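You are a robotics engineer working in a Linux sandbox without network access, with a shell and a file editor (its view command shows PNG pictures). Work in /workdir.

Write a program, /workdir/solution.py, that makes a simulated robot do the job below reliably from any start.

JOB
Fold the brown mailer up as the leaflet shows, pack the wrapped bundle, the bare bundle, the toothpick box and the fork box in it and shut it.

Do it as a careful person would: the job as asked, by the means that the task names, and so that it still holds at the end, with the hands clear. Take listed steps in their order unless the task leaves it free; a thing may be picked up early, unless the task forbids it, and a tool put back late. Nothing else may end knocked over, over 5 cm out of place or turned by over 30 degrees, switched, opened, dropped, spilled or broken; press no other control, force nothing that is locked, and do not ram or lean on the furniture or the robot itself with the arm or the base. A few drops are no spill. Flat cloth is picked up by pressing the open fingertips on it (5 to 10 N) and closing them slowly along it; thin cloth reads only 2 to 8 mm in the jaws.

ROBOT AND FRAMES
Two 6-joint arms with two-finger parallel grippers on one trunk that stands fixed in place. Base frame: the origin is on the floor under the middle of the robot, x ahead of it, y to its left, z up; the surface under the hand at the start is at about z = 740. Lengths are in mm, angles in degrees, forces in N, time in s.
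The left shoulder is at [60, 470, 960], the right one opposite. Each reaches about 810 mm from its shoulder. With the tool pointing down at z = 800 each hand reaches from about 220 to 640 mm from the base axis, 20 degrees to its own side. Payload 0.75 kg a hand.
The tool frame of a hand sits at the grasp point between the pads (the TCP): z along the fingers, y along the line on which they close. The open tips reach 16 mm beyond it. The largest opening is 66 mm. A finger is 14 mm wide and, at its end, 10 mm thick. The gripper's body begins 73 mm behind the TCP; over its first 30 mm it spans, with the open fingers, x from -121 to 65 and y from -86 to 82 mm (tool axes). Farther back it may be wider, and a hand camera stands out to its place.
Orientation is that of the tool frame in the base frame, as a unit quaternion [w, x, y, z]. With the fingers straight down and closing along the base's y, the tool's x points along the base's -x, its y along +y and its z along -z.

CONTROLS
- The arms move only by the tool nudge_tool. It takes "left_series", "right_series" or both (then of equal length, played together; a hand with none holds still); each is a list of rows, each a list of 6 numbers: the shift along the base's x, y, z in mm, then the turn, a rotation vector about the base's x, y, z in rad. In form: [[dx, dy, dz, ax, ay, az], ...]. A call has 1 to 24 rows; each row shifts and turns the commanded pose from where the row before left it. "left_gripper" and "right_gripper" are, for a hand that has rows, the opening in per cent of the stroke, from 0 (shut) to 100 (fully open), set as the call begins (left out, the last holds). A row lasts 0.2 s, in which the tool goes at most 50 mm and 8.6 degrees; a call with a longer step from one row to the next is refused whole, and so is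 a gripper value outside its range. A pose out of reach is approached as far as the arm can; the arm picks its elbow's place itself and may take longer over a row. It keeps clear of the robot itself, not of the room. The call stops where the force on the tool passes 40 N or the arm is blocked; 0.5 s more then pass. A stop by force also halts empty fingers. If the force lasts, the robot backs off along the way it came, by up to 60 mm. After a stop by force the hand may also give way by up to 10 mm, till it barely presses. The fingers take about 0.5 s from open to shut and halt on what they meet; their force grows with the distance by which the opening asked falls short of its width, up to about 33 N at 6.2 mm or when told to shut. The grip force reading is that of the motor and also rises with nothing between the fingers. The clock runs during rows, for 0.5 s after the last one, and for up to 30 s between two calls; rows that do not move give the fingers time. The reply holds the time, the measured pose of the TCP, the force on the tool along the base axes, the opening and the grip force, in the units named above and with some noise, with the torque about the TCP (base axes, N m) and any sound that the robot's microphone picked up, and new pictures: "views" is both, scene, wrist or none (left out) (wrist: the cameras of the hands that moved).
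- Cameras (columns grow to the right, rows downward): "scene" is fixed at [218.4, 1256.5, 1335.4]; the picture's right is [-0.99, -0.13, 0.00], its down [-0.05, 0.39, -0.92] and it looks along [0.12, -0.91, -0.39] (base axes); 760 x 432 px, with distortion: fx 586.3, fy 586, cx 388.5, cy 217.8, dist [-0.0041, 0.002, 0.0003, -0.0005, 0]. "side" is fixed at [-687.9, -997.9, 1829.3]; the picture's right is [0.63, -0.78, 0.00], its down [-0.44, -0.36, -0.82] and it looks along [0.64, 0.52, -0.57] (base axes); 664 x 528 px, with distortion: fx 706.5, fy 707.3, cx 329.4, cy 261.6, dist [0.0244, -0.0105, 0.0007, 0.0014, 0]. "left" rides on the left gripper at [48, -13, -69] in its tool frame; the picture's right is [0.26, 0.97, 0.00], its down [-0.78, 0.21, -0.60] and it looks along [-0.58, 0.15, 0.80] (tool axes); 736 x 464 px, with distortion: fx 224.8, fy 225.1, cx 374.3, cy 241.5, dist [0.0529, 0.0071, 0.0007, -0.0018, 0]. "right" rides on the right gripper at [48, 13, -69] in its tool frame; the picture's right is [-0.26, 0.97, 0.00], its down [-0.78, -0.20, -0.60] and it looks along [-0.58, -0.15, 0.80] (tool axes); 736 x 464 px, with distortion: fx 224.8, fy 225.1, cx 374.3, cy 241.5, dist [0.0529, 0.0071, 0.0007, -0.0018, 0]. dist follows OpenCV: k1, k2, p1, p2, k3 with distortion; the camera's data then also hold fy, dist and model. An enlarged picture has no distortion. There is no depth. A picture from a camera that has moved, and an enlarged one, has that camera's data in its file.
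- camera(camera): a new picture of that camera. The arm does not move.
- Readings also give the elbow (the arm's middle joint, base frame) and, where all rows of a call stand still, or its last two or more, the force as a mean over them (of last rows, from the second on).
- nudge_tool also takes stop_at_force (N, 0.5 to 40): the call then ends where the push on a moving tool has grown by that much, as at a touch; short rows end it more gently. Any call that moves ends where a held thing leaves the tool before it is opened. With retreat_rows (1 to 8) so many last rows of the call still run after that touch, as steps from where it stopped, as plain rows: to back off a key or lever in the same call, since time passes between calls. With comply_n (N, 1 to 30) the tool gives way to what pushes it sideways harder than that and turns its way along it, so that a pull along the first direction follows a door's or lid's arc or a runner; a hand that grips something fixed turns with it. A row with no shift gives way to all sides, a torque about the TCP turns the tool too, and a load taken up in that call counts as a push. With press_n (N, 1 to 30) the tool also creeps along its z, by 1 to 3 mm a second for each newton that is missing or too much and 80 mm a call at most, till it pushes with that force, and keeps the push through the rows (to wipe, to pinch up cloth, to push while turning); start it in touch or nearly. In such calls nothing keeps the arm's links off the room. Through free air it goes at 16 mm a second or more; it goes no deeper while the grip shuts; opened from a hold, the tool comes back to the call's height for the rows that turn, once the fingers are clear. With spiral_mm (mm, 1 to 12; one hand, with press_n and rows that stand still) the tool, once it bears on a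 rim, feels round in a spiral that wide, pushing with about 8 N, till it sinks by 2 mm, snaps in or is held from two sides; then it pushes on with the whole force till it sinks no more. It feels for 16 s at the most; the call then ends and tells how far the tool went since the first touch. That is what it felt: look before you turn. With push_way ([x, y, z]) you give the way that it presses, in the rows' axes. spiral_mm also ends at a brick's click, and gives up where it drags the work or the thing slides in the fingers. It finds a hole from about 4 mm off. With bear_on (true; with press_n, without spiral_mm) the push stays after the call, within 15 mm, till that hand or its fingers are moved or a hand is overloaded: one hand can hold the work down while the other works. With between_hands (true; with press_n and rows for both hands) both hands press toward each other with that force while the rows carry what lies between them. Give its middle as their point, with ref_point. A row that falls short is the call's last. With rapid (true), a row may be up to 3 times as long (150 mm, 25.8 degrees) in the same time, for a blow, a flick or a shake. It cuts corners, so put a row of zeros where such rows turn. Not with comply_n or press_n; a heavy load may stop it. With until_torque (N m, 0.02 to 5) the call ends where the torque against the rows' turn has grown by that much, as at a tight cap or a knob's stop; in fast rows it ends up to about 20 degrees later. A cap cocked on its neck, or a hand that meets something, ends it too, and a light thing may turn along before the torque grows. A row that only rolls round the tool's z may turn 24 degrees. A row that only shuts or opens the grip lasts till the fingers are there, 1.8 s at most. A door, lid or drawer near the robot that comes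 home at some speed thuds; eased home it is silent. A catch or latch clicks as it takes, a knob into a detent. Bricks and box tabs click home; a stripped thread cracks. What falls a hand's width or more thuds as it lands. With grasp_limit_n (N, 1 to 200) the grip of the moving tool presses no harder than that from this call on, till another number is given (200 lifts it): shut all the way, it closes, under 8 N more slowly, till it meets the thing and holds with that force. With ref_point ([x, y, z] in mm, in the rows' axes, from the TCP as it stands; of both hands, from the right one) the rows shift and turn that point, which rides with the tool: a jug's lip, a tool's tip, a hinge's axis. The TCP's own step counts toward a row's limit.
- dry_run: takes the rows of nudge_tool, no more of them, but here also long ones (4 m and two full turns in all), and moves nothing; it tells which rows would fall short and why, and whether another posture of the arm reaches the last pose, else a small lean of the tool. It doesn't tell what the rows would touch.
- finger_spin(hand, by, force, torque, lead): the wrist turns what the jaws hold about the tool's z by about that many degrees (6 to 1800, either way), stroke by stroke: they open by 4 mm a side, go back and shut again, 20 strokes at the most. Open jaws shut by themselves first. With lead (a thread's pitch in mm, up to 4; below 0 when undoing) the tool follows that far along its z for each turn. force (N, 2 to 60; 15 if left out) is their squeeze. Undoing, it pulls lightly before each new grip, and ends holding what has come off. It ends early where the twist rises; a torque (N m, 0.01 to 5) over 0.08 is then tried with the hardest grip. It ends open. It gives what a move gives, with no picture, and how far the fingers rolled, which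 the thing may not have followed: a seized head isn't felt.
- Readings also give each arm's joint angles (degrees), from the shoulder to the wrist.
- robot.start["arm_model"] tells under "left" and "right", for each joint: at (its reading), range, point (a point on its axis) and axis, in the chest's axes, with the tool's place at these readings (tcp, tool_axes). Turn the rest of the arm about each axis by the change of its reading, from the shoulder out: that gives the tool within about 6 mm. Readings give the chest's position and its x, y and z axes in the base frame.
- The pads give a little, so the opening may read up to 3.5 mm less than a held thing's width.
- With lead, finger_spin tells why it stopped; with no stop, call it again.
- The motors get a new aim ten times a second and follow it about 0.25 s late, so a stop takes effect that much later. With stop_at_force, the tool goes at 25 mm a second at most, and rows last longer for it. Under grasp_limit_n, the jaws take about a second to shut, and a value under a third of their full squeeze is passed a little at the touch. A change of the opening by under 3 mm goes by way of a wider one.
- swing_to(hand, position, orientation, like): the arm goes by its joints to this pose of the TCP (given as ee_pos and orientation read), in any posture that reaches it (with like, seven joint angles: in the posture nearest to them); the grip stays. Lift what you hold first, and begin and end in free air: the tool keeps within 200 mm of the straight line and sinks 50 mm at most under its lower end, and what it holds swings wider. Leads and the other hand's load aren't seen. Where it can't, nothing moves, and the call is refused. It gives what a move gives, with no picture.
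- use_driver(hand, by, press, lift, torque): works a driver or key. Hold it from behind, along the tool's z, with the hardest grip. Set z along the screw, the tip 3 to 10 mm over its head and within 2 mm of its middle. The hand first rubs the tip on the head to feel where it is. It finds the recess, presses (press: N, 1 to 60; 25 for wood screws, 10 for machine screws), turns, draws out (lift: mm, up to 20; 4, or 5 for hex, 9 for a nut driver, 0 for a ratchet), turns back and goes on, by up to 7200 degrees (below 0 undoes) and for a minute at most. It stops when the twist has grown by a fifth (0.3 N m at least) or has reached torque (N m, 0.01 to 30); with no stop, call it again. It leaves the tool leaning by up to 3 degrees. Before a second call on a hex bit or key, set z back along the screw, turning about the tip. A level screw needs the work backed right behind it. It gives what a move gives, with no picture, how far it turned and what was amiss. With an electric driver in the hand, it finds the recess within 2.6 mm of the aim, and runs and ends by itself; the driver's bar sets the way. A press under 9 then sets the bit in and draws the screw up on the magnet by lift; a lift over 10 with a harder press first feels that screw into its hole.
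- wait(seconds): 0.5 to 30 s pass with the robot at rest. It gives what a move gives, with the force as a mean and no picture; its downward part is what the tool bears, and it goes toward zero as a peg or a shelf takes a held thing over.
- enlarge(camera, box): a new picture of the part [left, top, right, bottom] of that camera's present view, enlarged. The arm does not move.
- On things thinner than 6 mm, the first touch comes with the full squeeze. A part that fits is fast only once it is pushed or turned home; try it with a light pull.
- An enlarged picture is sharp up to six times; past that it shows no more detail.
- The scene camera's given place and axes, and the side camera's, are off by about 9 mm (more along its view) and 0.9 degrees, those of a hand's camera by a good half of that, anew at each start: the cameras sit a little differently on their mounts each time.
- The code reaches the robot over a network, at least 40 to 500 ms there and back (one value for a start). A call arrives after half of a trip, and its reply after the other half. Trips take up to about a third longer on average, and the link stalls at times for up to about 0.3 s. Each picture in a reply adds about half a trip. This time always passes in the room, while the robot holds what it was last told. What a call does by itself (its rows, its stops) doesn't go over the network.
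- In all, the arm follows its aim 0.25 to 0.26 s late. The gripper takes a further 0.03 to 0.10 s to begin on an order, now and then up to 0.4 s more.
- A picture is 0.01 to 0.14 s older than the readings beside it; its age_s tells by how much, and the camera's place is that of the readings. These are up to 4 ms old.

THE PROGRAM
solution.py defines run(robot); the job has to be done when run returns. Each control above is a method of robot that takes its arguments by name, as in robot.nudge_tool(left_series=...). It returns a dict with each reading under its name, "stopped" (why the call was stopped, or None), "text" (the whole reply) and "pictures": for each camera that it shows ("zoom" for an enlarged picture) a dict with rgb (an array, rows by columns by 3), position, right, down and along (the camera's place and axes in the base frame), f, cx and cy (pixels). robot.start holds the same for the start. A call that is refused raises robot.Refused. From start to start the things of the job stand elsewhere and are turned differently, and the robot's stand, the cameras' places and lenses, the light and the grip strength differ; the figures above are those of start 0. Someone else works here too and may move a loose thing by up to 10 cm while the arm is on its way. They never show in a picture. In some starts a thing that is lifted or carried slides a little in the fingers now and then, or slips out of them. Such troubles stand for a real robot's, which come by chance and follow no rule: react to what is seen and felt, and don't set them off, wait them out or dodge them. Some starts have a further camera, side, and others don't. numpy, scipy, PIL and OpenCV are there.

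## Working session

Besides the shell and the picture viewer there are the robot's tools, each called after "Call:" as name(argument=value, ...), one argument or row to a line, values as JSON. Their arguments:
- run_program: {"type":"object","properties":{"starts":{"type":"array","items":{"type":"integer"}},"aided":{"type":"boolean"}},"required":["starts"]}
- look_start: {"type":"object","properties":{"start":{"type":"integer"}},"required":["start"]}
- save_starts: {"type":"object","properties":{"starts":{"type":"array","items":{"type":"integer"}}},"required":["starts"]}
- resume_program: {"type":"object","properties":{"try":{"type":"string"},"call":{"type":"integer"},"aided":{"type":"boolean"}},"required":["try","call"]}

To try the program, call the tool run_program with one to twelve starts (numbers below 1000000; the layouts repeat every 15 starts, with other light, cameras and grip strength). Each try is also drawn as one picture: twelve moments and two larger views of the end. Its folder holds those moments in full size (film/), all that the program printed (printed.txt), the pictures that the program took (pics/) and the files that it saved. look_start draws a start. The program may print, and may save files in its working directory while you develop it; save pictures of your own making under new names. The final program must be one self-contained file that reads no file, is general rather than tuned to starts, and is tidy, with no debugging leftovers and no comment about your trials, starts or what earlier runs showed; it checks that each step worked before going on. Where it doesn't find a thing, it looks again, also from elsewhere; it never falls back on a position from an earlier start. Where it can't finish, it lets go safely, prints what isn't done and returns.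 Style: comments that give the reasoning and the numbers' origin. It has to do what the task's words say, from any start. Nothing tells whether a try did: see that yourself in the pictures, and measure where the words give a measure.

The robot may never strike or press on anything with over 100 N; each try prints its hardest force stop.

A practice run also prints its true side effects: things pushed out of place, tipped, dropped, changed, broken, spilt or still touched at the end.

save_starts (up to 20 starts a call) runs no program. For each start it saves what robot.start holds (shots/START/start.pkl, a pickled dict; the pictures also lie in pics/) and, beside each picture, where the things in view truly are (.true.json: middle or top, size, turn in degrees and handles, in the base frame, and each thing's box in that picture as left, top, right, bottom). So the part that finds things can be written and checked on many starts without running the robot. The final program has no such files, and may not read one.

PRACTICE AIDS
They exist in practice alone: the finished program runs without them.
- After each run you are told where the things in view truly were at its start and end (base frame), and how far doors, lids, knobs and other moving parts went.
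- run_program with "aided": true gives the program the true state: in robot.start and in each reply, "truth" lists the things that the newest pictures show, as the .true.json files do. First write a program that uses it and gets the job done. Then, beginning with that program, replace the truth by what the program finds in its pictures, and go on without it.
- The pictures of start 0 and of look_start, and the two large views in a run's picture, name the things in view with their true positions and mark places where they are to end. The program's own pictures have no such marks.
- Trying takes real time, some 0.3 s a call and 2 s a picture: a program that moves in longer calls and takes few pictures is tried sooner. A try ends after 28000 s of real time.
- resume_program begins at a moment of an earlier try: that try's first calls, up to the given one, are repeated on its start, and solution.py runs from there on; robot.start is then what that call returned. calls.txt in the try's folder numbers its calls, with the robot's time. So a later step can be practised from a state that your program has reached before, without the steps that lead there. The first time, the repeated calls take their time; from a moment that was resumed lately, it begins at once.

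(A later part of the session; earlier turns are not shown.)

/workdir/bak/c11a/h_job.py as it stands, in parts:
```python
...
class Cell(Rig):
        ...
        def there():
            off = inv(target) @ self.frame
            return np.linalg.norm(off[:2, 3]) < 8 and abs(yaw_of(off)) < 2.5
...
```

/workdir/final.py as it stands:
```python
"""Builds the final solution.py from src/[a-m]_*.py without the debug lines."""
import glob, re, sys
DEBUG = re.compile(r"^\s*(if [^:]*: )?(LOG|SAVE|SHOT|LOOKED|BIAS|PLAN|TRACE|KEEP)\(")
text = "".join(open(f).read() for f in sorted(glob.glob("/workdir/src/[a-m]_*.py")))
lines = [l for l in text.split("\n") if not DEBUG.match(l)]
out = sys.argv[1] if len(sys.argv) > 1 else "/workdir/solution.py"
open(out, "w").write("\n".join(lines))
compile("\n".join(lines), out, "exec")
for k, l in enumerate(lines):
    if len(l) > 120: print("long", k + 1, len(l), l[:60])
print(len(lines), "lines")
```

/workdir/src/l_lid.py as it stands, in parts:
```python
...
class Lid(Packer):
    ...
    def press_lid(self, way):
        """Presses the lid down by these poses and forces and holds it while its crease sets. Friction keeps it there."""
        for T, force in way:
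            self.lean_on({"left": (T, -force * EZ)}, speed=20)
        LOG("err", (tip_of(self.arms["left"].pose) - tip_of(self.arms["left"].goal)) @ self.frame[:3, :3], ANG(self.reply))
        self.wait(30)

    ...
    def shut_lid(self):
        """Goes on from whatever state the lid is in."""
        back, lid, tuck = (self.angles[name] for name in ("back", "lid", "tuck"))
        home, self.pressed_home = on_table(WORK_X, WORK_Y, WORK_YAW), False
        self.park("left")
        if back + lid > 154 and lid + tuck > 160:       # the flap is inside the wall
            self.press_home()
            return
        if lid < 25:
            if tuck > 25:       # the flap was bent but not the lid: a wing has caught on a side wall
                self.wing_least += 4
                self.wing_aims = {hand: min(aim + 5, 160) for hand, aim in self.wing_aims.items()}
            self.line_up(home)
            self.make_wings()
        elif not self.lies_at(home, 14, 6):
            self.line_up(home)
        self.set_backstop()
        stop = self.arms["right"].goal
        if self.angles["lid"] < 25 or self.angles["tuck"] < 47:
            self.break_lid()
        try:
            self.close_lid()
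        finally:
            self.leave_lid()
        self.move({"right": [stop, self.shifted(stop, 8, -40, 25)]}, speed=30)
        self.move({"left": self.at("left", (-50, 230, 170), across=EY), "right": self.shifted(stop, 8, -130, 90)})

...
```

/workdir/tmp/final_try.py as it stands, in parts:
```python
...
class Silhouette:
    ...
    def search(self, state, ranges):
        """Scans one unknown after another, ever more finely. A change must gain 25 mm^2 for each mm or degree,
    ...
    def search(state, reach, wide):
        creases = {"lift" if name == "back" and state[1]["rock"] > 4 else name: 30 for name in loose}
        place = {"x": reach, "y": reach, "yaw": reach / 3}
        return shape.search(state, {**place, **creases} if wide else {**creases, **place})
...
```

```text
truly, at the end (base frame, mm): brown mailer middle [340.0, 36.0, 741.0], turned -88.0 degrees; wrapped bundle middle [380.0, 38.0, 753.0], turned -178.0 degrees; brown mailer inside top [344.0, 36.0, 743.0], turned -88.0 degrees; bare bundle middle [337.0, 37.0, 753.0], turned 0.0 degrees; toothpick box middle [353.0, 98.0, 773.0], turned -88.0 degrees; fork box middle [358.0, -5.0, 773.0], turned 93.0 degrees; brown mailer left wall top middle [336.0, 170.0, 799.0], turned to 89.1 degrees (shut 90.0, open 0.0); brown mailer right wall top middle [345.0, -98.0, 799.0], turned to 88.2 degrees (shut 90.0, open 0.0); brown mailer right front ear middle [311.0, -99.0, 771.0], turned to 89.4 degrees (shut 90.0, open 0.0); brown mailer left front ear middle [302.0, 169.0, 771.0], turned to 89.4 degrees (shut 90.0, open 0.0); brown mailer left lid wing middle [336.0, 162.0, 775.0], turned to 88.9 degrees (shut 90.0, open 0.0); brown mailer right lid wing middle [345.0, -90.0, 775.0], turned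 to 90.6 degrees (shut 90.0, open 0.0); brown mailer left outer wall middle [335.0, 174.0, 770.0], turned to 89.5 degrees (shut 90.0, open 0.0); brown mailer right outer wall middle [345.0, -101.0, 770.0], turned to 89.5 degrees (shut 90.0, open 0.0); brown mailer left inner wall middle [336.0, 166.0, 771.0], turned to 90.2 degrees (shut 90.0, open 0.0); brown mailer right inner wall middle [345.0, -94.0, 771.0], turned to 91.1 degrees (shut 90.0, open 0.0)
truly, parts that move: brown mailer left front ear turns from 90 (shut) to 0 (open) degrees: -0 at the start, -0 to 131.1 on the way, 89.4 at the end; brown mailer left outer wall turns from 90 (shut) to 0 (open) degrees: 0 at the start, 0 to 89.9 on the way, 89.5 at the end; brown mailer left wall top turns from 90 (shut) to 0 (open) degrees: 0 at the start, 0 to 92 on the way, 89.1 at the end; brown mailer right front ear turns from 90 (shut) to 0 (open) degrees: -0 at the start, -0 to 136.5 on the way, 89.4 at the end; brown mailer left inner wall turns from 90 (shut) to 0 (open) degrees: 0 at the start, 0 to 108.2 on the way, 90.2 at the end; brown mailer right outer wall turns from 90 (shut) to 0 (open) degrees: 0 at the start, 0 to 92 on the way, 89.5 at the end; brown mailer right wall top turns from 90 (shut) to 0 (open) degrees: 0 at the start, 0 to 90.8 on the way, 88.2 at the end; brown mailer front wall turns from 90 (shut) to 0 (open) degrees: -0 at the start, -0 to 130.6 on the way, 84 at the end
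Done: find the mailer
Done: fold up the front and back wall
Done: fold in the left ears
Done: fold in the right ears
Done: lock the right side wall
Done: lock the left side wall
Done: press the side walls level
Done: pack the wrapped bundle
Done: pack the bare bundle
Done: pack the toothpick box
Done: pack the fork box
Done: shut the lid

start 378: the program ran to its end; ended at 1463 s after 494 calls; force stops 0; side effects: none; picture: runs/098_start378/film.png
truly, at the start (base frame, mm): brown mailer middle [370.0, 8.0, 741.0], turned -104.0 degrees; wrapped bundle middle [516.0, 339.0, 750.0], turned -77.0 degrees; brown mailer inside top [374.0, 7.0, 743.0], turned -104.0 degrees; bare bundle middle [422.0, -272.0, 750.0], turned -75.0 degrees; toothpick box middle [324.0, 351.0, 750.0], turned -23.0 degrees; fork box middle [344.0, -398.0, 750.0], turned -14.0 degrees; brown mailer right outer wall middle [331.0, -153.0, 741.0], turned to 0.0 degrees (shut 90.0, open 0.0); brown mailer right wall top middle [323.0, -184.0, 741.0], turned to 0.0 degrees (shut 90.0, open 0.0); brown mailer right front ear middle [252.0, -126.0, 741.0], turned to -0.0 degrees (shut 90.0, open 0.0); brown mailer right back ear middle [413.0, -165.0, 741.0], turned to 0.0 degrees (shut 90.0, open 0.0); brown mailer right inner wall middle [316.0, -215.0, 741.0], turned to 0.0 degrees (shut 90.0, open 0.0); brown mailer front wall middle [289.0, 28.0, 741.0], turned to -0.0 degrees (shut 90.0, open 0.0); brown mailer back wall middle [452.0, -12.0, 741.0], turned to -0.0 degrees (shut 90.0, open 0.0); brown mailer right lid wing middle [498.0, -174.0, 741.0], turned to 0.0 degrees (shut 90.0, open 0.0); brown mailer left front ear middle [327.0, 181.0, 741.0], turned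 to -0.0 degrees (shut 90.0, open 0.0); brown mailer lid middle [532.0, -31.0, 741.0], turned to -0.0 degrees (shut 90.0, open 0.0)
truly, at the end (base frame, mm): brown mailer middle [339.0, 32.0, 741.0], turned -87.0 degrees; wrapped bundle middle [379.0, 35.0, 753.0], turned -177.0 degrees; brown mailer inside top [343.0, 33.0, 743.0], turned -87.0 degrees; bare bundle middle [340.0, 32.0, 753.0], turned 3.0 degrees; toothpick box middle [354.0, 91.0, 773.0], turned -88.0 degrees; fork box middle [358.0, -10.0, 773.0], turned 94.0 degrees; brown mailer left wall top middle [332.0, 166.0, 799.0], turned to 89.3 degrees (shut 90.0, open 0.0); brown mailer right wall top middle [347.0, -102.0, 799.0], turned to 86.9 degrees (shut 90.0, open 0.0); brown mailer left front ear middle [298.0, 164.0, 771.0], turned to 89.4 degrees (shut 90.0, open 0.0); brown mailer right front ear middle [313.0, -104.0, 771.0], turned to 89.4 degrees (shut 90.0, open 0.0); brown mailer left lid wing middle [332.0, 158.0, 775.0], turned to 89.6 degrees (shut 90.0, open 0.0); brown mailer left outer wall middle [331.0, 170.0, 770.0], turned to 89.5 degrees (shut 90.0, open 0.0); brown mailer left inner wall middle [332.0, 162.0, 771.0], turned to 90.0 degrees (shut 90.0, open 0.0); brown mailer right lid wing middle [347.0, -94.0, 775.0], turned to 88.9 degrees (shut 90.0, open 0.0); brown mailer right outer wall middle [347.0, -105.0, 770.0], turned to 89.5 degrees (shut 90.0, open 0.0); brown mailer right inner wall middle [347.0, -98.0, 771.0], turned to 92.4 degrees (shut 90.0, open 0.0)
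truly, parts that move: brown mailer right outer wall turns from 90 (shut) to 0 (open) degrees: 0 at the start, 0 to 90.3 on the way, 89.5 at the end; brown mailer right wall top turns from 90 (shut) to 0 (open) degrees: 0 at the start, -0.1 to 88.8 on the way, 86.9 at the end; brown mailer right front ear turns from 90 (shut) to 0 (open) degrees: -0 at the start, -0 to 133.2 on the way, 89.4 at the end; brown mailer right back ear turns from 90 (shut) to 0 (open) degrees: 0 at the start, -0.2 to 137.6 on the way, 89.5 at the end; brown mailer right inner wall turns from 90 (shut) to 0 (open) degrees: 0 at the start, -0.1 to 110.3 on the way, 92.4 at the end; brown mailer front wall turns from 90 (shut) to 0 (open) degrees: -0 at the start, -0 to 130.7 on the way, 84 at the end; brown mailer back wall turns from 90 (shut) to 0 (open) degrees: -0 at the start, -0 to 91.4 on the way, 91.3 at the end; brown mailer right lid wing turns from 90 (shut) to 0 (open) degrees: 0 at the start, 0 to 149.8 on the way, 88.9 at the end
Done: find the mailer
Done: fold up the front and back wall
Done: fold in the left ears
Done: fold in the right ears
Done: lock the right side wall
Done: lock the left side wall
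Done: press the side walls level
Done: pack the wrapped bundle
Done: pack the bare bundle
Done: pack the toothpick box
Done: pack the fork box
Done: shut the lid
```

```bash
cd /workdir; cat > tmp/lidstat2.py <<'E'
import re,glob,sys
for d in sorted(sum((glob.glob('runs/%s_*'%a) for a in sys.argv[1:]),[])):
    L=open(d+'/log.txt').read().split('\n'); i0=[i for i,l in enumerate(L) if l.startswith('lid bent')]
    if not i0: continue
    lid=tuck=0; out=[]; ph=0; x=''; ops=[]; sz=[]
    for l in L[i0[0]:]:
        t=l.split('|')[1] if l.startswith('LOOK') else l
        m=re.search(r' lid=(-?\d+)',t); lid=int(m[1]) if m else lid
        m=re.search(r' tuck=(-?\d+)',t); tuck=int(m[1]) if m else tuck
        m=re.search(r'\| (\d+),\d+,\d+/',l); x=m[1] if m else x
        if l.startswith('LOOK'):
            ph+=1
            if ph>=2: out.append('<%s x%s>'%(re.search(r'lid=(\d+/\d+)',l)[1],x))
        if l.startswith('crossed'): out.append('|')
        if l.startswith('err'): out.append('P%d'%lid)
        if l.startswith('HALT'): out.append('HALT')
        if l.startswith(' miss'):
            ops.append(float(re.search(r'op (\S+)',l)[1]))
            if ph>=2: out.append('%d/%d'%(lid,tuck)); sz.append(float(re.search(r'strain \[\S+ (\S+)\]',l)[1]))
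    print(d[-3:],*out,'op',min(ops),max(ops),'sz',min(sz),sz[-1])
E
python3 tmp/lidstat2.py 098; grep -h -c "STEP" runs/098_*/log.txt | tr '\n' ' '; grep -H "HALT\|STOPPED\|TROUBLE" runs/098_*/log.txt | cut -c1-220
```

```text
367 <49/50 x352> 51/105 51/111 57/113 60/113 63/113 67/113 70/113 | 70/108 74/98 88/91 91/88 P91 <105/91 x337> P91 <86/91 x337> op 65.7 65.9 sz -8.3 0.4
368 <48/49 x352> 49/102 50/109 54/112 58/112 61/112 65/113 67/114 | 65/107 71/99 79/96 90/89 P91 <101/91 x337> P91 <85/91 x337> op 65.7 66.3 sz -5.4 1.7
369 <49/50 x360> 53/112 55/114 58/114 61/114 65/114 68/114 71/114 | 68/111 69/105 75/98 91/88 P91 <101/91 x346> P91 <91/91 x347> op 66.0 66.1 sz -6.7 -3.8
370 <49/49 x362> 52/105 53/110 57/113 60/113 63/113 67/113 70/113 | 66/109 69/101 80/96 91/88 P91 <100/91 x346> P91 <86/91 x346> op 66.1 66.2 sz -5.8 -0.3
371 <47/48 x359> 52/112 53/114 56/114 59/114 62/116 66/116 68/116 | 64/107 67/101 79/96 88/91 P91 <94/91 x348> P91 <85/91 x348> op 65.5 65.9 sz -4.7 1.4
372 <49/49 x358> 52/109 52/115 55/117 58/117 61/117 63/117 66/117 | 65/114 69/106 72/101 74/98 P91 <101/91 x343> P91 <91/91 x343> op 65.8 66.0 sz -10.9 -10.9
373 <49/51 x360> 53/105 54/112 57/115 60/115 63/114 67/114 69/114 | 66/109 67/102 79/96 90/90 P91 <99/91 x345> P91 <87/91 x345> op 65.9 65.9 sz -6.1 -0.5
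374 <45/47 x356> 49/108 50/112 54/112 57/112 60/112 64/112 67/112 | 67/109 69/101 80/96 91/88 P91 <100/91 x340> P91 <88/91 x341> op 65.6 65.9 sz -5.4 1.1
375 <51/51 x356> 53/110 53/116 58/116 59/116 62/116 65/116 68/116 | 66/114 70/106 72/103 75/99 P75 <97/83 x334> P91 <87/91 x334> op 65.9 66.1 sz -13.4 -13.4
376 <57/52 x361> 55/106 56/109 59/109 62/109 66/109 69/109 72/109 | 70/105 80/96 86/92 91/88 P91 <84/91 x351> P91 <90/91 x351> op 65.6 66.3 sz -4.7 3.1
377 <48/50 x354> 51/108 53/114 57/115 60/115 63/115 66/114 69/114 | 69/112 71/103 84/93 91/88 P91 <104/91 x340> P91 <94/91 x340> op 66.0 66.1 sz -5.1 -0.2
378 <51/49 x352> 51/110 52/113 56/113 59/113 62/113 66/113 70/113 | 68/111 73/101 81/95 91/88 P91 <103/91 x339> P91 <86/91 x339> op 66.2 66.3 sz -8.6 -5.2
16 17 16 16 15 15 15 15 17 15 15 16 
```

```bash
cd /workdir; for s in 367 370 375 377; do grep '^LOOK' runs/098_start$s/log.txt | tail -2 | cut -c1-190; done; grep -A18 '^crossed' runs/098_start375/log.txt | cut -c1-130 | head -8; sed -n 1,400p src/e_shape.py | grep -n "def find_mailer" -A60
```

```text
LOOK #483 0.000 [348.6 31.5] 3.3 err [2.5 -0.7] -0.1 lid=105/91 tuck=74/88 Ltop=83/89 Linner=95/91 Rtop=80/87 Rinner=96/92 | | 337,29,741/3/0
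LOOK #496 0.000 [348.7 30.8] 3.3 err [2.4 -0.3] 0.1 lid=86/91 tuck=88/88 Ltop=83/89 Linner=95/91 Rtop=80/87 Rinner=96/92 | | 337,28,741/3/0
LOOK #478 0.048 [349.0 32.5] 3.8 err [1.6 -0.3] -0.1 lid=100/91 tuck=68/88 Ltop=82/90 Linner=96/90 Rtop=77/88 Rinner=97/91 | | 346,30,741/4/0
LOOK #491 0.000 [348.8 32.5] 3.8 err [1.4 0.7] -0.1 lid=86/91 tuck=88/88 Ltop=82/90 Linner=96/90 Rtop=77/88 Rinner=97/91 | | 346,29,741/4/0
LOOK #485 0.039 [340.9 31.0] 4.7 err [1.2 -0.6] 0.1 lid=97/83 tuck=72/94 Ltop=83/90 Linner=95/89 Rtop=82/88 Rinner=95/91 | Linner=89 Rwing=89 lid=83 tuck=94 | 334,33,741/5/0
LOOK #499 0.005 [341.9 30.6] 4.8 err [1.6 -0.4] 0.2 lid=87/91 tuck=88/88 Ltop=83/90 Linner=95/89 Rtop=82/88 Rinner=95/91 | 
LOOK #452 0.002 [350.0 39.0] 2.3 err [2.8 -0.1] -0.3 lid=104/91 tuck=73/88 Ltop=77/89 Linner=97/90 Rtop=82/88 Rinner=96/91 | Rtop=88 | 340,36,741/2/0
LOOK #465 0.000 [349.0 38.3] 2.4 err [1.9 -0.8] -0.2 lid=94/91 tuck=88/88 Ltop=77/89 Linner=97/90 Rtop=82/88 Rinner=96/91 | Ltop=89 Linner=90
crossed
 miss [-4.7 0.6 -4.1] strain [-3.3 -3.5] op 65.9 Rinner=91 lid=66 tuck=114 | 354,38,741/7/0
 miss [-4.1 -1.2 -3.2] strain [-6.2 -5.7] op 66.1 lid=70 tuck=106 | 350,39,741/6/0
 miss [-6.7 -0.9 -4.6] strain [-10.9 -9.0] op 66.1 lid=72 tuck=103 | 347,38,741/6/0
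 miss [-6.0 -1.0 -6.4] strain [-15.1 -13.4] op 66.1 lid=75 tuck=99 | 344,37,741/5/0
err [21.4 1.0 25.7] tuck=98
LOOK #485 0.039 [340.9 31.0] 4.7 err [1.2 -0.6] 0.1 lid=97/83 tuck=72/94 Ltop=83/90 Linner=95/89 Rtop=82/88 Rinner=95/91 | Linner=
CK 485 real 2313
105:def find_mailer(views, states, loose):
106-    """The mailer's state and its misfit, from some likely states, the likeliest first; `loose` names the creases that
107-    may differ from them. The search widens, up to a shift of 120 mm, only while the fit is poor."""
108-    shape = Silhouette(views, states[0][0])
109-
110-    def search(state, reach, wide):
111-        creases = {"lift" if name == "back" and state[1]["rock"] > 4 else name: 30 for name in loose}
112-        place = {"x": reach, "y": reach, "yaw": reach / 3}
113-        return shape.search(state, {**place, **creases} if wide else {**creases, **place})
114-    best = search(states[0], 18, False)
115-    for reach, wide, enough in ((18, False, 0.015), (60, True, 0.03), (120, True, 0.06)):
116-        if shape.misfit(best) > enough:
117-            others = [search(state, reach, wide) for state in (states + [best] if wide else states[1:])]
118-            best = max([best] + others, key=lambda state: shape.score(state) + 600 * (state is best))
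119-    frame, angles = best
120-    rocked = angles["rock"] > 4
121-    frame_sd = spread(4, (0.1, 3, 1.5)) if rocked else spread((4, 4, 0.3), (0.1, 0.3, 1.5))
122-    # Standing long walls give a little whenever something on them is folded.
123-    angle_sd = {name: 5.0 if name in loose else 3.0 if name in ("front", "back") and angles[name] > 10 else 1.0
124-                for name in HINGES}
125-    # A hand's wide camera is as unsure as its calibrated arm; the enlarged scene camera never moves.
126-    camera_sd = [spread(1.5, 0.25 if view.K[0, 0] < 400 else 0.03) for view in views]
127-    fit = Fit(views, tilted(frame, angles["rock"]), angles, frame_sd, angle_sd, camera_sd, (8, 5, 3, 3))
128-    rock = np.degrees(np.arcsin(-fit.frame[2, 0])) * rocked
129-    frame = fit.frame @ inv(tilted(np.eye(4), rock))
130-    state = on_table(*frame[:2, 3], yaw_of(frame)), {**fit.angles, "rock": rock}
131-    return state, shape.misfit(state)
```

```bash
cd /workdir; python3 - <<'E'
s=open('src/l_lid.py').read()
s=s.replace('''        if back + lid > 154 and lid + tuck > 160:       # the flap is inside the wall
''','''        if back + lid > (154 if lid + tuck > 160 else 168):     # only a flap inside the wall lets the lid lie so low
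''')
s=s.replace('''        """Presses the lid down by these poses and forces and holds it while its crease sets. Friction keeps it there."""
''','''        """Presses the lid down by these poses and forces, and holds it while its crease sets. Friction does the rest."""
'''.replace("Friction does the rest.","Friction keeps it."))
open('src/l_lid.py','w').write(s)
E
python3 final.py; python3 tmp/unused.py solution.py; awk 'length>120' solution.py | head; wc solution.py; grep -n "LOG\|truth\|open(" solution.py | head; mkdir -p bak/c16b; cp -r src solution.py bak/c16b/
```

```text
2045 lines
unused ['run', '_']
undefined []
walk unused local {'level', 'radius'}
undefined attrs ['astype']
  2044  14320 109691 solution.py
```

Call:
run_program(
  starts=[379,380,381,382,383,384,385,386,387,388,389,390],
)

```text
start 379: the program ran to its end; ended at 1633 s after 517 calls; force stops 0; side effects: none; picture: runs/099_start379/film.png
truly, at the start (base frame, mm): brown mailer middle [379.0, 57.0, 741.0], turned -99.0 degrees; wrapped bundle middle [453.0, 365.0, 750.0], turned -85.0 degrees; brown mailer inside top [383.0, 56.0, 743.0], turned -99.0 degrees; bare bundle middle [526.0, -305.0, 750.0], turned -96.0 degrees; toothpick box middle [355.0, 471.0, 750.0], turned -35.0 degrees; fork box middle [414.0, -402.0, 750.0], turned -6.0 degrees; brown mailer left front ear middle [323.0, 226.0, 741.0], turned to -0.0 degrees (shut 90.0, open 0.0); brown mailer left outer wall middle [406.0, 221.0, 741.0], turned to 0.0 degrees (shut 90.0, open 0.0); brown mailer left wall top middle [411.0, 252.0, 741.0], turned to 0.0 degrees (shut 90.0, open 0.0); brown mailer left inner wall middle [416.0, 283.0, 741.0], turned to 0.0 degrees (shut 90.0, open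 0.0); brown mailer right outer wall middle [352.0, -107.0, 741.0], turned to 0.0 degrees (shut 90.0, open 0.0); brown mailer right wall top middle [347.0, -138.0, 741.0], turned to 0.0 degrees (shut 90.0, open 0.0); brown mailer left back ear middle [486.0, 200.0, 741.0], turned to 0.0 degrees (shut 90.0, open 0.0); brown mailer right front ear middle [272.0, -86.0, 741.0], turned to -0.0 degrees (shut 90.0, open 0.0); brown mailer right inner wall middle [342.0, -169.0, 741.0], turned to 0.0 degrees (shut 90.0, open 0.0); brown mailer right back ear middle [435.0, -113.0, 741.0], turned to 0.0 degrees (shut 90.0, open 0.0)
truly, at the end (base frame, mm): brown mailer middle [348.0, 36.0, 741.0], turned -86.0 degrees; wrapped bundle middle [388.0, 38.0, 753.0], turned -177.0 degrees; brown mailer inside top [352.0, 36.0, 743.0], turned -86.0 degrees; bare bundle middle [345.0, 32.0, 753.0], turned 3.0 degrees; toothpick box middle [361.0, 97.0, 773.0], turned -87.0 degrees; fork box middle [366.0, -7.0, 773.0], turned 93.0 degrees; brown mailer left wall top middle [339.0, 170.0, 799.0], turned to 89.3 degrees (shut 90.0, open 0.0); brown mailer right wall top middle [356.0, -98.0, 799.0], turned to 86.9 degrees (shut 90.0, open 0.0); brown mailer left front ear middle [305.0, 168.0, 771.0], turned to 89.4 degrees (shut 90.0, open 0.0); brown mailer right front ear middle [322.0, -100.0, 771.0], turned to 89.4 degrees (shut 90.0, open 0.0); brown mailer left lid wing middle [340.0, 162.0, 775.0], turned to 88.9 degrees (shut 90.0, open 0.0); brown mailer left outer wall middle [339.0, 173.0, 770.0], turned to 89.5 degrees (shut 90.0, open 0.0); brown mailer left inner wall middle [339.0, 166.0, 771.0], turned to 90.0 degrees (shut 90.0, open 0.0); brown mailer right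 lid wing middle [356.0, -90.0, 775.0], turned to 88.9 degrees (shut 90.0, open 0.0); brown mailer right outer wall middle [357.0, -101.0, 770.0], turned to 89.5 degrees (shut 90.0, open 0.0); brown mailer right inner wall middle [356.0, -94.0, 771.0], turned to 92.4 degrees (shut 90.0, open 0.0)
truly, parts that move: brown mailer left front ear turns from 90 (shut) to 0 (open) degrees: -0 at the start, -0 to 135.2 on the way, 89.4 at the end; brown mailer left outer wall turns from 90 (shut) to 0 (open) degrees: 0 at the start, 0 to 89.7 on the way, 89.5 at the end; brown mailer left wall top turns from 90 (shut) to 0 (open) degrees: 0 at the start, 0 to 91.2 on the way, 89.3 at the end; brown mailer left inner wall turns from 90 (shut) to 0 (open) degrees: 0 at the start, 0 to 106.2 on the way, 90 at the end; brown mailer right outer wall turns from 90 (shut) to 0 (open) degrees: 0 at the start, 0 to 90.4 on the way, 89.5 at the end; brown mailer right wall top turns from 90 (shut) to 0 (open) degrees: 0 at the start, 0 to 89.2 on the way, 86.9 at the end; brown mailer left back ear turns from 90 (shut) to 0 (open) degrees: 0 at the start, 0 to 136.3 on the way, 89.4 at the end; brown mailer right front ear turns from 90 (shut) to 0 (open) degrees: -0 at the start, -0 to 131.6 on the way, 89.4 at the end
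Done: find the mailer
Done: fold up the front and back wall
Done: fold in the left ears
Done: fold in the right ears
Done: lock the right side wall
Done: lock the left side wall
Done: press the side walls level
Done: pack the wrapped bundle
Done: pack the bare bundle
Done: pack the toothpick box
Done: pack the fork box
Done: shut the lid

start 380: the program ran to its end; ended at 1418 s after 493 calls; force stops 0; side effects: none; picture: runs/099_start380/film.png
truly, at the start (base frame, mm): brown mailer middle [380.0, 41.0, 741.0], turned -90.0 degrees; wrapped bundle middle [555.0, 271.0, 750.0], turned -117.0 degrees; brown mailer inside top [384.0, 41.0, 743.0], turned -90.0 degrees; bare bundle middle [467.0, -269.0, 750.0], turned -78.0 degrees; toothpick box middle [413.0, 426.0, 750.0], turned 31.0 degrees; fork box middle [370.0, -360.0, 750.0], turned -12.0 degrees; brown mailer left front ear middle [296.0, 198.0, 741.0], turned to -0.0 degrees (shut 90.0, open 0.0); brown mailer left outer wall middle [379.0, 207.0, 741.0], turned to 0.0 degrees (shut 90.0, open 0.0); brown mailer right front ear middle [299.0, -118.0, 741.0], turned to -0.0 degrees (shut 90.0, open 0.0); brown mailer front wall middle [297.0, 40.0, 741.0], turned to -0.0 degrees (shut 90.0, open 0.0); brown mailer left wall top middle [379.0, 239.0, 741.0], turned to 0.0 degrees (shut 90.0, open 0.0); brown mailer left inner wall middle [378.0, 270.0, 741.0], turned to 0.0 degrees (shut 90.0, open 0.0); brown mailer right outer wall middle [382.0, -125.0, 741.0], turned to 0.0 degrees (shut 90.0, open 0.0); brown mailer right wall top middle [382.0, -157.0, 741.0], turned to 0.0 degrees (shut 90.0, open 0.0); brown mailer left back ear middle [462.0, 200.0, 741.0], turned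 to 0.0 degrees (shut 90.0, open 0.0); brown mailer right inner wall middle [382.0, -188.0, 741.0], turned to 0.0 degrees (shut 90.0, open 0.0)
truly, at the end (base frame, mm): brown mailer middle [348.0, 36.0, 741.0], turned -87.0 degrees; wrapped bundle middle [384.0, 35.0, 753.0], turned -179.0 degrees; brown mailer inside top [352.0, 36.0, 743.0], turned -87.0 degrees; bare bundle middle [347.0, 32.0, 753.0], turned 1.0 degrees; toothpick box middle [362.0, 94.0, 773.0], turned -88.0 degrees; fork box middle [367.0, -7.0, 773.0], turned 93.0 degrees; brown mailer left wall top middle [342.0, 170.0, 799.0], turned to 88.3 degrees (shut 90.0, open 0.0); brown mailer right wall top middle [354.0, -98.0, 799.0], turned to 89.0 degrees (shut 90.0, open 0.0); brown mailer left front ear middle [308.0, 169.0, 771.0], turned to 89.4 degrees (shut 90.0, open 0.0); brown mailer right front ear middle [320.0, -99.0, 771.0], turned to 89.4 degrees (shut 90.0, open 0.0); brown mailer left lid wing middle [343.0, 162.0, 775.0], turned to 90.1 degrees (shut 90.0, open 0.0); brown mailer right lid wing middle [354.0, -90.0, 775.0], turned to 90.1 degrees (shut 90.0, open 0.0); brown mailer left outer wall middle [342.0, 174.0, 770.0], turned to 89.5 degrees (shut 90.0, open 0.0); brown mailer left inner wall middle [342.0, 167.0, 771.0], turned to 91.0 degrees (shut 90.0, open 0.0); brown mailer right outer wall middle [354.0, -101.0, 770.0], turned to 89.5 degrees (shut 90.0, open 0.0); brown mailer right inner wall middle [353.0, -94.0, 771.0], turned to 90.3 degrees (shut 90.0, open 0.0)
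truly, parts that move: brown mailer left front ear turns from 90 (shut) to 0 (open) degrees: -0 at the start, -0 to 128 on the way, 89.4 at the end; brown mailer left outer wall turns from 90 (shut) to 0 (open) degrees: 0 at the start, 0 to 90.3 on the way, 89.5 at the end; brown mailer right front ear turns from 90 (shut) to 0 (open) degrees: -0 at the start, -0 to 131.3 on the way, 89.4 at the end; brown mailer front wall turns from 90 (shut) to 0 (open) degrees: -0 at the start, -0 to 130.4 on the way, 84 at the end; brown mailer left wall top turns from 90 (shut) to 0 (open) degrees: 0 at the start, 0 to 91.7 on the way, 88.3 at the end; brown mailer left inner wall turns from 90 (shut) to 0 (open) degrees: 0 at the start, 0 to 108.7 on the way, 91 at the end; brown mailer right outer wall turns from 90 (shut) to 0 (open) degrees: 0 at the start, 0 to 89.9 on the way, 89.5 at the end; brown mailer right wall top turns from 90 (shut) to 0 (open) degrees: 0 at the start, 0 to 90.2 on the way, 89 at the end
Done: find the mailer
Done: fold up the front and back wall
Done: fold in the left ears
Done: fold in the right ears
Done: lock the right side wall
Done: lock the left side wall
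Done: press the side walls level
Done: pack the wrapped bundle
Done: pack the bare bundle
Done: pack the toothpick box
Done: pack the fork box
Done: shut the lid

start 381: the program ran to its end; ended at 1546 s after 491 calls; force stops 0; side effects: none; picture: runs/099_start381/film.png
truly, at the start (base frame, mm): brown mailer middle [370.0, -15.0, 741.0], turned -79.0 degrees; wrapped bundle middle [433.0, 307.0, 750.0], turned -77.0 degrees; brown mailer inside top [374.0, -14.0, 743.0], turned -79.0 degrees; bare bundle middle [471.0, -327.0, 750.0], turned -90.0 degrees; toothpick box middle [322.0, 421.0, 750.0], turned 29.0 degrees; fork box middle [468.0, -399.0, 750.0], turned -18.0 degrees; brown mailer left wall top middle [331.0, 179.0, 741.0], turned to 0.0 degrees (shut 90.0, open 0.0); brown mailer left inner wall middle [325.0, 209.0, 741.0], turned to 0.0 degrees (shut 90.0, open 0.0); brown mailer left outer wall middle [337.0, 148.0, 741.0], turned to 0.0 degrees (shut 90.0, open 0.0); brown mailer left back ear middle [420.0, 156.0, 741.0], turned to 0.0 degrees (shut 90.0, open 0.0); brown mailer left front ear middle [258.0, 124.0, 741.0], turned to -0.0 degrees (shut 90.0, open 0.0); brown mailer left lid wing middle [505.0, 162.0, 741.0], turned to 0.0 degrees (shut 90.0, open 0.0); brown mailer back wall middle [453.0, 2.0, 741.0], turned to -0.0 degrees (shut 90.0, open 0.0); brown mailer front wall middle [288.0, -32.0, 741.0], turned to -0.0 degrees (shut 90.0, open 0.0); brown mailer right front ear middle [321.0, -187.0, 741.0], turned to -0.0 degrees (shut 90.0, open 0.0); brown mailer lid middle [533.0, 18.0, 741.0], turned to -0.0 degrees (shut 90.0, open 0.0)
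truly, at the end (base frame, mm): brown mailer middle [346.0, 41.0, 741.0], turned -87.0 degrees; wrapped bundle middle [386.0, 42.0, 753.0], turned -177.0 degrees; brown mailer inside top [350.0, 42.0, 743.0], turned -87.0 degrees; bare bundle middle [344.0, 36.0, 753.0], turned 1.0 degrees; toothpick box middle [358.0, 101.0, 773.0], turned -89.0 degrees; fork box middle [364.0, -1.0, 773.0], turned 94.0 degrees; brown mailer left wall top middle [339.0, 175.0, 799.0], turned to 89.2 degrees (shut 90.0, open 0.0); brown mailer right wall top middle [353.0, -93.0, 799.0], turned to 88.9 degrees (shut 90.0, open 0.0); brown mailer left front ear middle [305.0, 174.0, 771.0], turned to 89.4 degrees (shut 90.0, open 0.0); brown mailer right front ear middle [319.0, -94.0, 771.0], turned to 89.4 degrees (shut 90.0, open 0.0); brown mailer left lid wing middle [340.0, 167.0, 775.0], turned to 90.9 degrees (shut 90.0, open 0.0); brown mailer right lid wing middle [353.0, -85.0, 775.0], turned to 88.9 degrees (shut 90.0, open 0.0); brown mailer left outer wall middle [339.0, 179.0, 770.0], turned to 89.5 degrees (shut 90.0, open 0.0); brown mailer left inner wall middle [339.0, 172.0, 771.0], turned to 90.1 degrees (shut 90.0, open 0.0); brown mailer right outer wall middle [353.0, -96.0, 770.0], turned to 89.5 degrees (shut 90.0, open 0.0); brown mailer right inner wall middle [352.0, -89.0, 771.0], turned to 90.3 degrees (shut 90.0, open 0.0)
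truly, parts that move: brown mailer left wall top turns from 90 (shut) to 0 (open) degrees: 0 at the start, 0 to 92.3 on the way, 89.2 at the end; brown mailer left inner wall turns from 90 (shut) to 0 (open) degrees: 0 at the start, 0 to 108.5 on the way, 90.1 at the end; brown mailer left outer wall turns from 90 (shut) to 0 (open) degrees: 0 at the start, 0 to 90.4 on the way, 89.5 at the end; brown mailer left back ear turns from 90 (shut) to 0 (open) degrees: 0 at the start, -0.3 to 137.8 on the way, 89.5 at the end; brown mailer left front ear turns from 90 (shut) to 0 (open) degrees: -0 at the start, -0 to 132.5 on the way, 89.4 at the end; brown mailer left lid wing turns from 90 (shut) to 0 (open) degrees: 0 at the start, 0 to 154.5 on the way, 90.9 at the end; brown mailer back wall turns from 90 (shut) to 0 (open) degrees: -0 at the start, -0 to 92.6 on the way, 91.3 at the end; brown mailer front wall turns from 90 (shut) to 0 (open) degrees: -0 at the start, -0 to 130.5 on the way, 84 at the end
Done: find the mailer
Done: fold up the front and back wall
Done: fold in the left ears
Done: fold in the right ears
Done: lock the right side wall
Done: lock the left side wall
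Done: press the side walls level
Done: pack the wrapped bundle
Done: pack the bare bundle
Done: pack the toothpick box
Done: pack the fork box
Done: shut the lid

start 382: the program ran to its end; ended at 1354 s after 467 calls; force stops 0; side effects: none; picture: runs/099_start382/film.png
truly, at the start (base frame, mm): brown mailer middle [409.0, 1.0, 741.0], turned -89.0 degrees; wrapped bundle middle [488.0, 278.0, 750.0], turned -105.0 degrees; brown mailer inside top [413.0, 1.0, 743.0], turned -89.0 degrees; bare bundle middle [414.0, -311.0, 750.0], turned -84.0 degrees; toothpick box middle [399.0, 433.0, 750.0], turned -28.0 degrees; fork box middle [406.0, -387.0, 750.0], turned 22.0 degrees; brown mailer left outer wall middle [408.0, 167.0, 741.0], turned to 0.0 degrees (shut 90.0, open 0.0); brown mailer left wall top middle [407.0, 198.0, 741.0], turned to 0.0 degrees (shut 90.0, open 0.0); brown mailer left front ear middle [325.0, 158.0, 741.0], turned to -0.0 degrees (shut 90.0, open 0.0); brown mailer left inner wall middle [407.0, 230.0, 741.0], turned to 0.0 degrees (shut 90.0, open 0.0); brown mailer right front ear middle [328.0, -158.0, 741.0], turned to -0.0 degrees (shut 90.0, open 0.0); brown mailer left back ear middle [490.0, 160.0, 741.0], turned to 0.0 degrees (shut 90.0, open 0.0); brown mailer right outer wall middle [411.0, -165.0, 741.0], turned to 0.0 degrees (shut 90.0, open 0.0); brown mailer right wall top middle [411.0, -197.0, 741.0], turned to 0.0 degrees (shut 90.0, open 0.0); brown mailer front wall middle [325.0, 0.0, 741.0], turned to -0.0 degrees (shut 90.0, open 0.0); brown mailer right inner wall middle [411.0, -229.0, 741.0], turned to 0.0 degrees (shut 90.0, open 0.0)
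truly, at the end (base frame, mm): brown mailer middle [338.0, 38.0, 741.0], turned -88.0 degrees; wrapped bundle middle [378.0, 38.0, 753.0], turned -178.0 degrees; brown mailer inside top [342.0, 38.0, 743.0], turned -88.0 degrees; bare bundle middle [337.0, 39.0, 753.0], turned 1.0 degrees; toothpick box middle [353.0, 99.0, 773.0], turned -89.0 degrees; fork box middle [353.0, -5.0, 773.0], turned 93.0 degrees; brown mailer left wall top middle [333.0, 172.0, 799.0], turned to 88.5 degrees (shut 90.0, open 0.0); brown mailer right wall top middle [342.0, -97.0, 799.0], turned to 88.7 degrees (shut 90.0, open 0.0); brown mailer left front ear middle [299.0, 171.0, 771.0], turned to 89.4 degrees (shut 90.0, open 0.0); brown mailer right front ear middle [308.0, -98.0, 771.0], turned to 89.4 degrees (shut 90.0, open 0.0); brown mailer left lid wing middle [334.0, 164.0, 775.0], turned to 88.9 degrees (shut 90.0, open 0.0); brown mailer left outer wall middle [333.0, 175.0, 770.0], turned to 89.5 degrees (shut 90.0, open 0.0); brown mailer right lid wing middle [342.0, -89.0, 775.0], turned to 88.9 degrees (shut 90.0, open 0.0); brown mailer left inner wall middle [333.0, 168.0, 771.0], turned to 90.8 degrees (shut 90.0, open 0.0); brown mailer right outer wall middle [342.0, -100.0, 770.0], turned to 89.5 degrees (shut 90.0, open 0.0); brown mailer right inner wall middle [342.0, -93.0, 771.0], turned to 90.5 degrees (shut 90.0, open 0.0)
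truly, parts that move: brown mailer left outer wall turns from 90 (shut) to 0 (open) degrees: 0 at the start, 0 to 90.3 on the way, 89.5 at the end; brown mailer left wall top turns from 90 (shut) to 0 (open) degrees: 0 at the start, 0 to 93.5 on the way, 88.5 at the end; brown mailer left front ear turns from 90 (shut) to 0 (open) degrees: -0 at the start, -0 to 134.8 on the way, 89.4 at the end; brown mailer left inner wall turns from 90 (shut) to 0 (open) degrees: 0 at the start, 0 to 108.7 on the way, 90.8 at the end; brown mailer right front ear turns from 90 (shut) to 0 (open) degrees: -0 at the start, -0 to 135.1 on the way, 89.4 at the end; brown mailer left back ear turns from 90 (shut) to 0 (open) degrees: 0 at the start, -0.2 to 135 on the way, 89.5 at the end; brown mailer right outer wall turns from 90 (shut) to 0 (open) degrees: 0 at the start, 0 to 91.6 on the way, 89.5 at the end; brown mailer right wall top turns from 90 (shut) to 0 (open) degrees: 0 at the start, 0 to 91.4 on the way, 88.7 at the end
Done: find the mailer
Done: fold up the front and back wall
Done: fold in the left ears
Done: fold in the right ears
Done: lock the right side wall
Done: lock the left side wall
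Done: press the side walls level
Done: pack the wrapped bundle
Done: pack the bare bundle
Done: pack the toothpick box
Done: pack the fork box
Done: shut the lid

start 383: the program ran to its end; ended at 1403 s after 499 calls; force stops 0; side effects: none; picture: runs/099_start383/film.png
truly, at the start (base frame, mm): brown mailer middle [362.0, 15.0, 741.0], turned -82.0 degrees; wrapped bundle middle [416.0, 317.0, 750.0], turned -105.0 degrees; brown mailer inside top [366.0, 15.0, 743.0], turned -82.0 degrees; bare bundle middle [493.0, -303.0, 750.0], turned -83.0 degrees; toothpick box middle [379.0, 445.0, 750.0], turned 5.0 degrees; fork box middle [455.0, -371.0, 750.0], turned -2.0 degrees; brown mailer right outer wall middle [384.0, -150.0, 741.0], turned to 0.0 degrees (shut 90.0, open 0.0); brown mailer right wall top middle [388.0, -181.0, 741.0], turned to 0.0 degrees (shut 90.0, open 0.0); brown mailer right back ear middle [465.0, -131.0, 741.0], turned to 0.0 degrees (shut 90.0, open 0.0); brown mailer right inner wall middle [393.0, -212.0, 741.0], turned to 0.0 degrees (shut 90.0, open 0.0); brown mailer right front ear middle [301.0, -153.0, 741.0], turned to -0.0 degrees (shut 90.0, open 0.0); brown mailer right lid wing middle [547.0, -108.0, 741.0], turned to 0.0 degrees (shut 90.0, open 0.0); brown mailer left outer wall middle [339.0, 179.0, 741.0], turned to 0.0 degrees (shut 90.0, open 0.0); brown mailer back wall middle [445.0, 26.0, 741.0], turned to -0.0 degrees (shut 90.0, open 0.0); brown mailer left front ear middle [259.0, 161.0, 741.0], turned to -0.0 degrees (shut 90.0, open 0.0); brown mailer left wall top middle [335.0, 211.0, 741.0], turned to 0.0 degrees (shut 90.0, open 0.0)
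truly, at the end (base frame, mm): brown mailer middle [337.0, 34.0, 741.0], turned -86.0 degrees; wrapped bundle middle [377.0, 36.0, 753.0], turned -177.0 degrees; brown mailer inside top [341.0, 34.0, 743.0], turned -86.0 degrees; bare bundle middle [334.0, 28.0, 753.0], turned 2.0 degrees; toothpick box middle [350.0, 94.0, 773.0], turned -87.0 degrees; fork box middle [356.0, -7.0, 773.0], turned 92.0 degrees; brown mailer left wall top middle [329.0, 168.0, 799.0], turned to 88.9 degrees (shut 90.0, open 0.0); brown mailer right wall top middle [345.0, -100.0, 799.0], turned to 87.9 degrees (shut 90.0, open 0.0); brown mailer left front ear middle [295.0, 166.0, 771.0], turned to 89.4 degrees (shut 90.0, open 0.0); brown mailer right front ear middle [311.0, -102.0, 771.0], turned to 89.4 degrees (shut 90.0, open 0.0); brown mailer left lid wing middle [329.0, 159.0, 775.0], turned to 91.0 degrees (shut 90.0, open 0.0); brown mailer right lid wing middle [345.0, -92.0, 775.0], turned to 88.9 degrees (shut 90.0, open 0.0); brown mailer left outer wall middle [328.0, 171.0, 770.0], turned to 89.5 degrees (shut 90.0, open 0.0); brown mailer left inner wall middle [329.0, 164.0, 771.0], turned to 90.4 degrees (shut 90.0, open 0.0); brown mailer right outer wall middle [345.0, -103.0, 770.0], turned to 89.5 degrees (shut 90.0, open 0.0); brown mailer right inner wall middle [345.0, -96.0, 771.0], turned to 91.4 degrees (shut 90.0, open 0.0)
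truly, parts that move: brown mailer right outer wall turns from 90 (shut) to 0 (open) degrees: 0 at the start, 0 to 91.3 on the way, 89.5 at the end; brown mailer right wall top turns from 90 (shut) to 0 (open) degrees: 0 at the start, 0 to 90.6 on the way, 87.9 at the end; brown mailer right back ear turns from 90 (shut) to 0 (open) degrees: 0 at the start, 0 to 140.5 on the way, 89.5 at the end; brown mailer right inner wall turns from 90 (shut) to 0 (open) degrees: 0 at the start, 0 to 111.4 on the way, 91.4 at the end; brown mailer right front ear turns from 90 (shut) to 0 (open) degrees: -0 at the start, -0 to 133.1 on the way, 89.4 at the end; brown mailer right lid wing turns from 90 (shut) to 0 (open) degrees: 0 at the start, 0 to 144.3 on the way, 88.9 at the end; brown mailer left outer wall turns from 90 (shut) to 0 (open) degrees: 0 at the start, 0 to 90.1 on the way, 89.5 at the end; brown mailer back wall turns from 90 (shut) to 0 (open) degrees: -0 at the start, -0 to 91.4 on the way, 91.3 at the end
Done: find the mailer
Done: fold up the front and back wall
Done: fold in the left ears
Done: fold in the right ears
Done: lock the right side wall
Done: lock the left side wall
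Done: press the side walls level
Done: pack the wrapped bundle
Done: pack the bare bundle
Done: pack the toothpick box
Done: pack the fork box
Done: shut the lid

start 384: the program ran to its end; ended at 1349 s after 466 calls; force stops 0; side effects: none; picture: runs/099_start384/film.png
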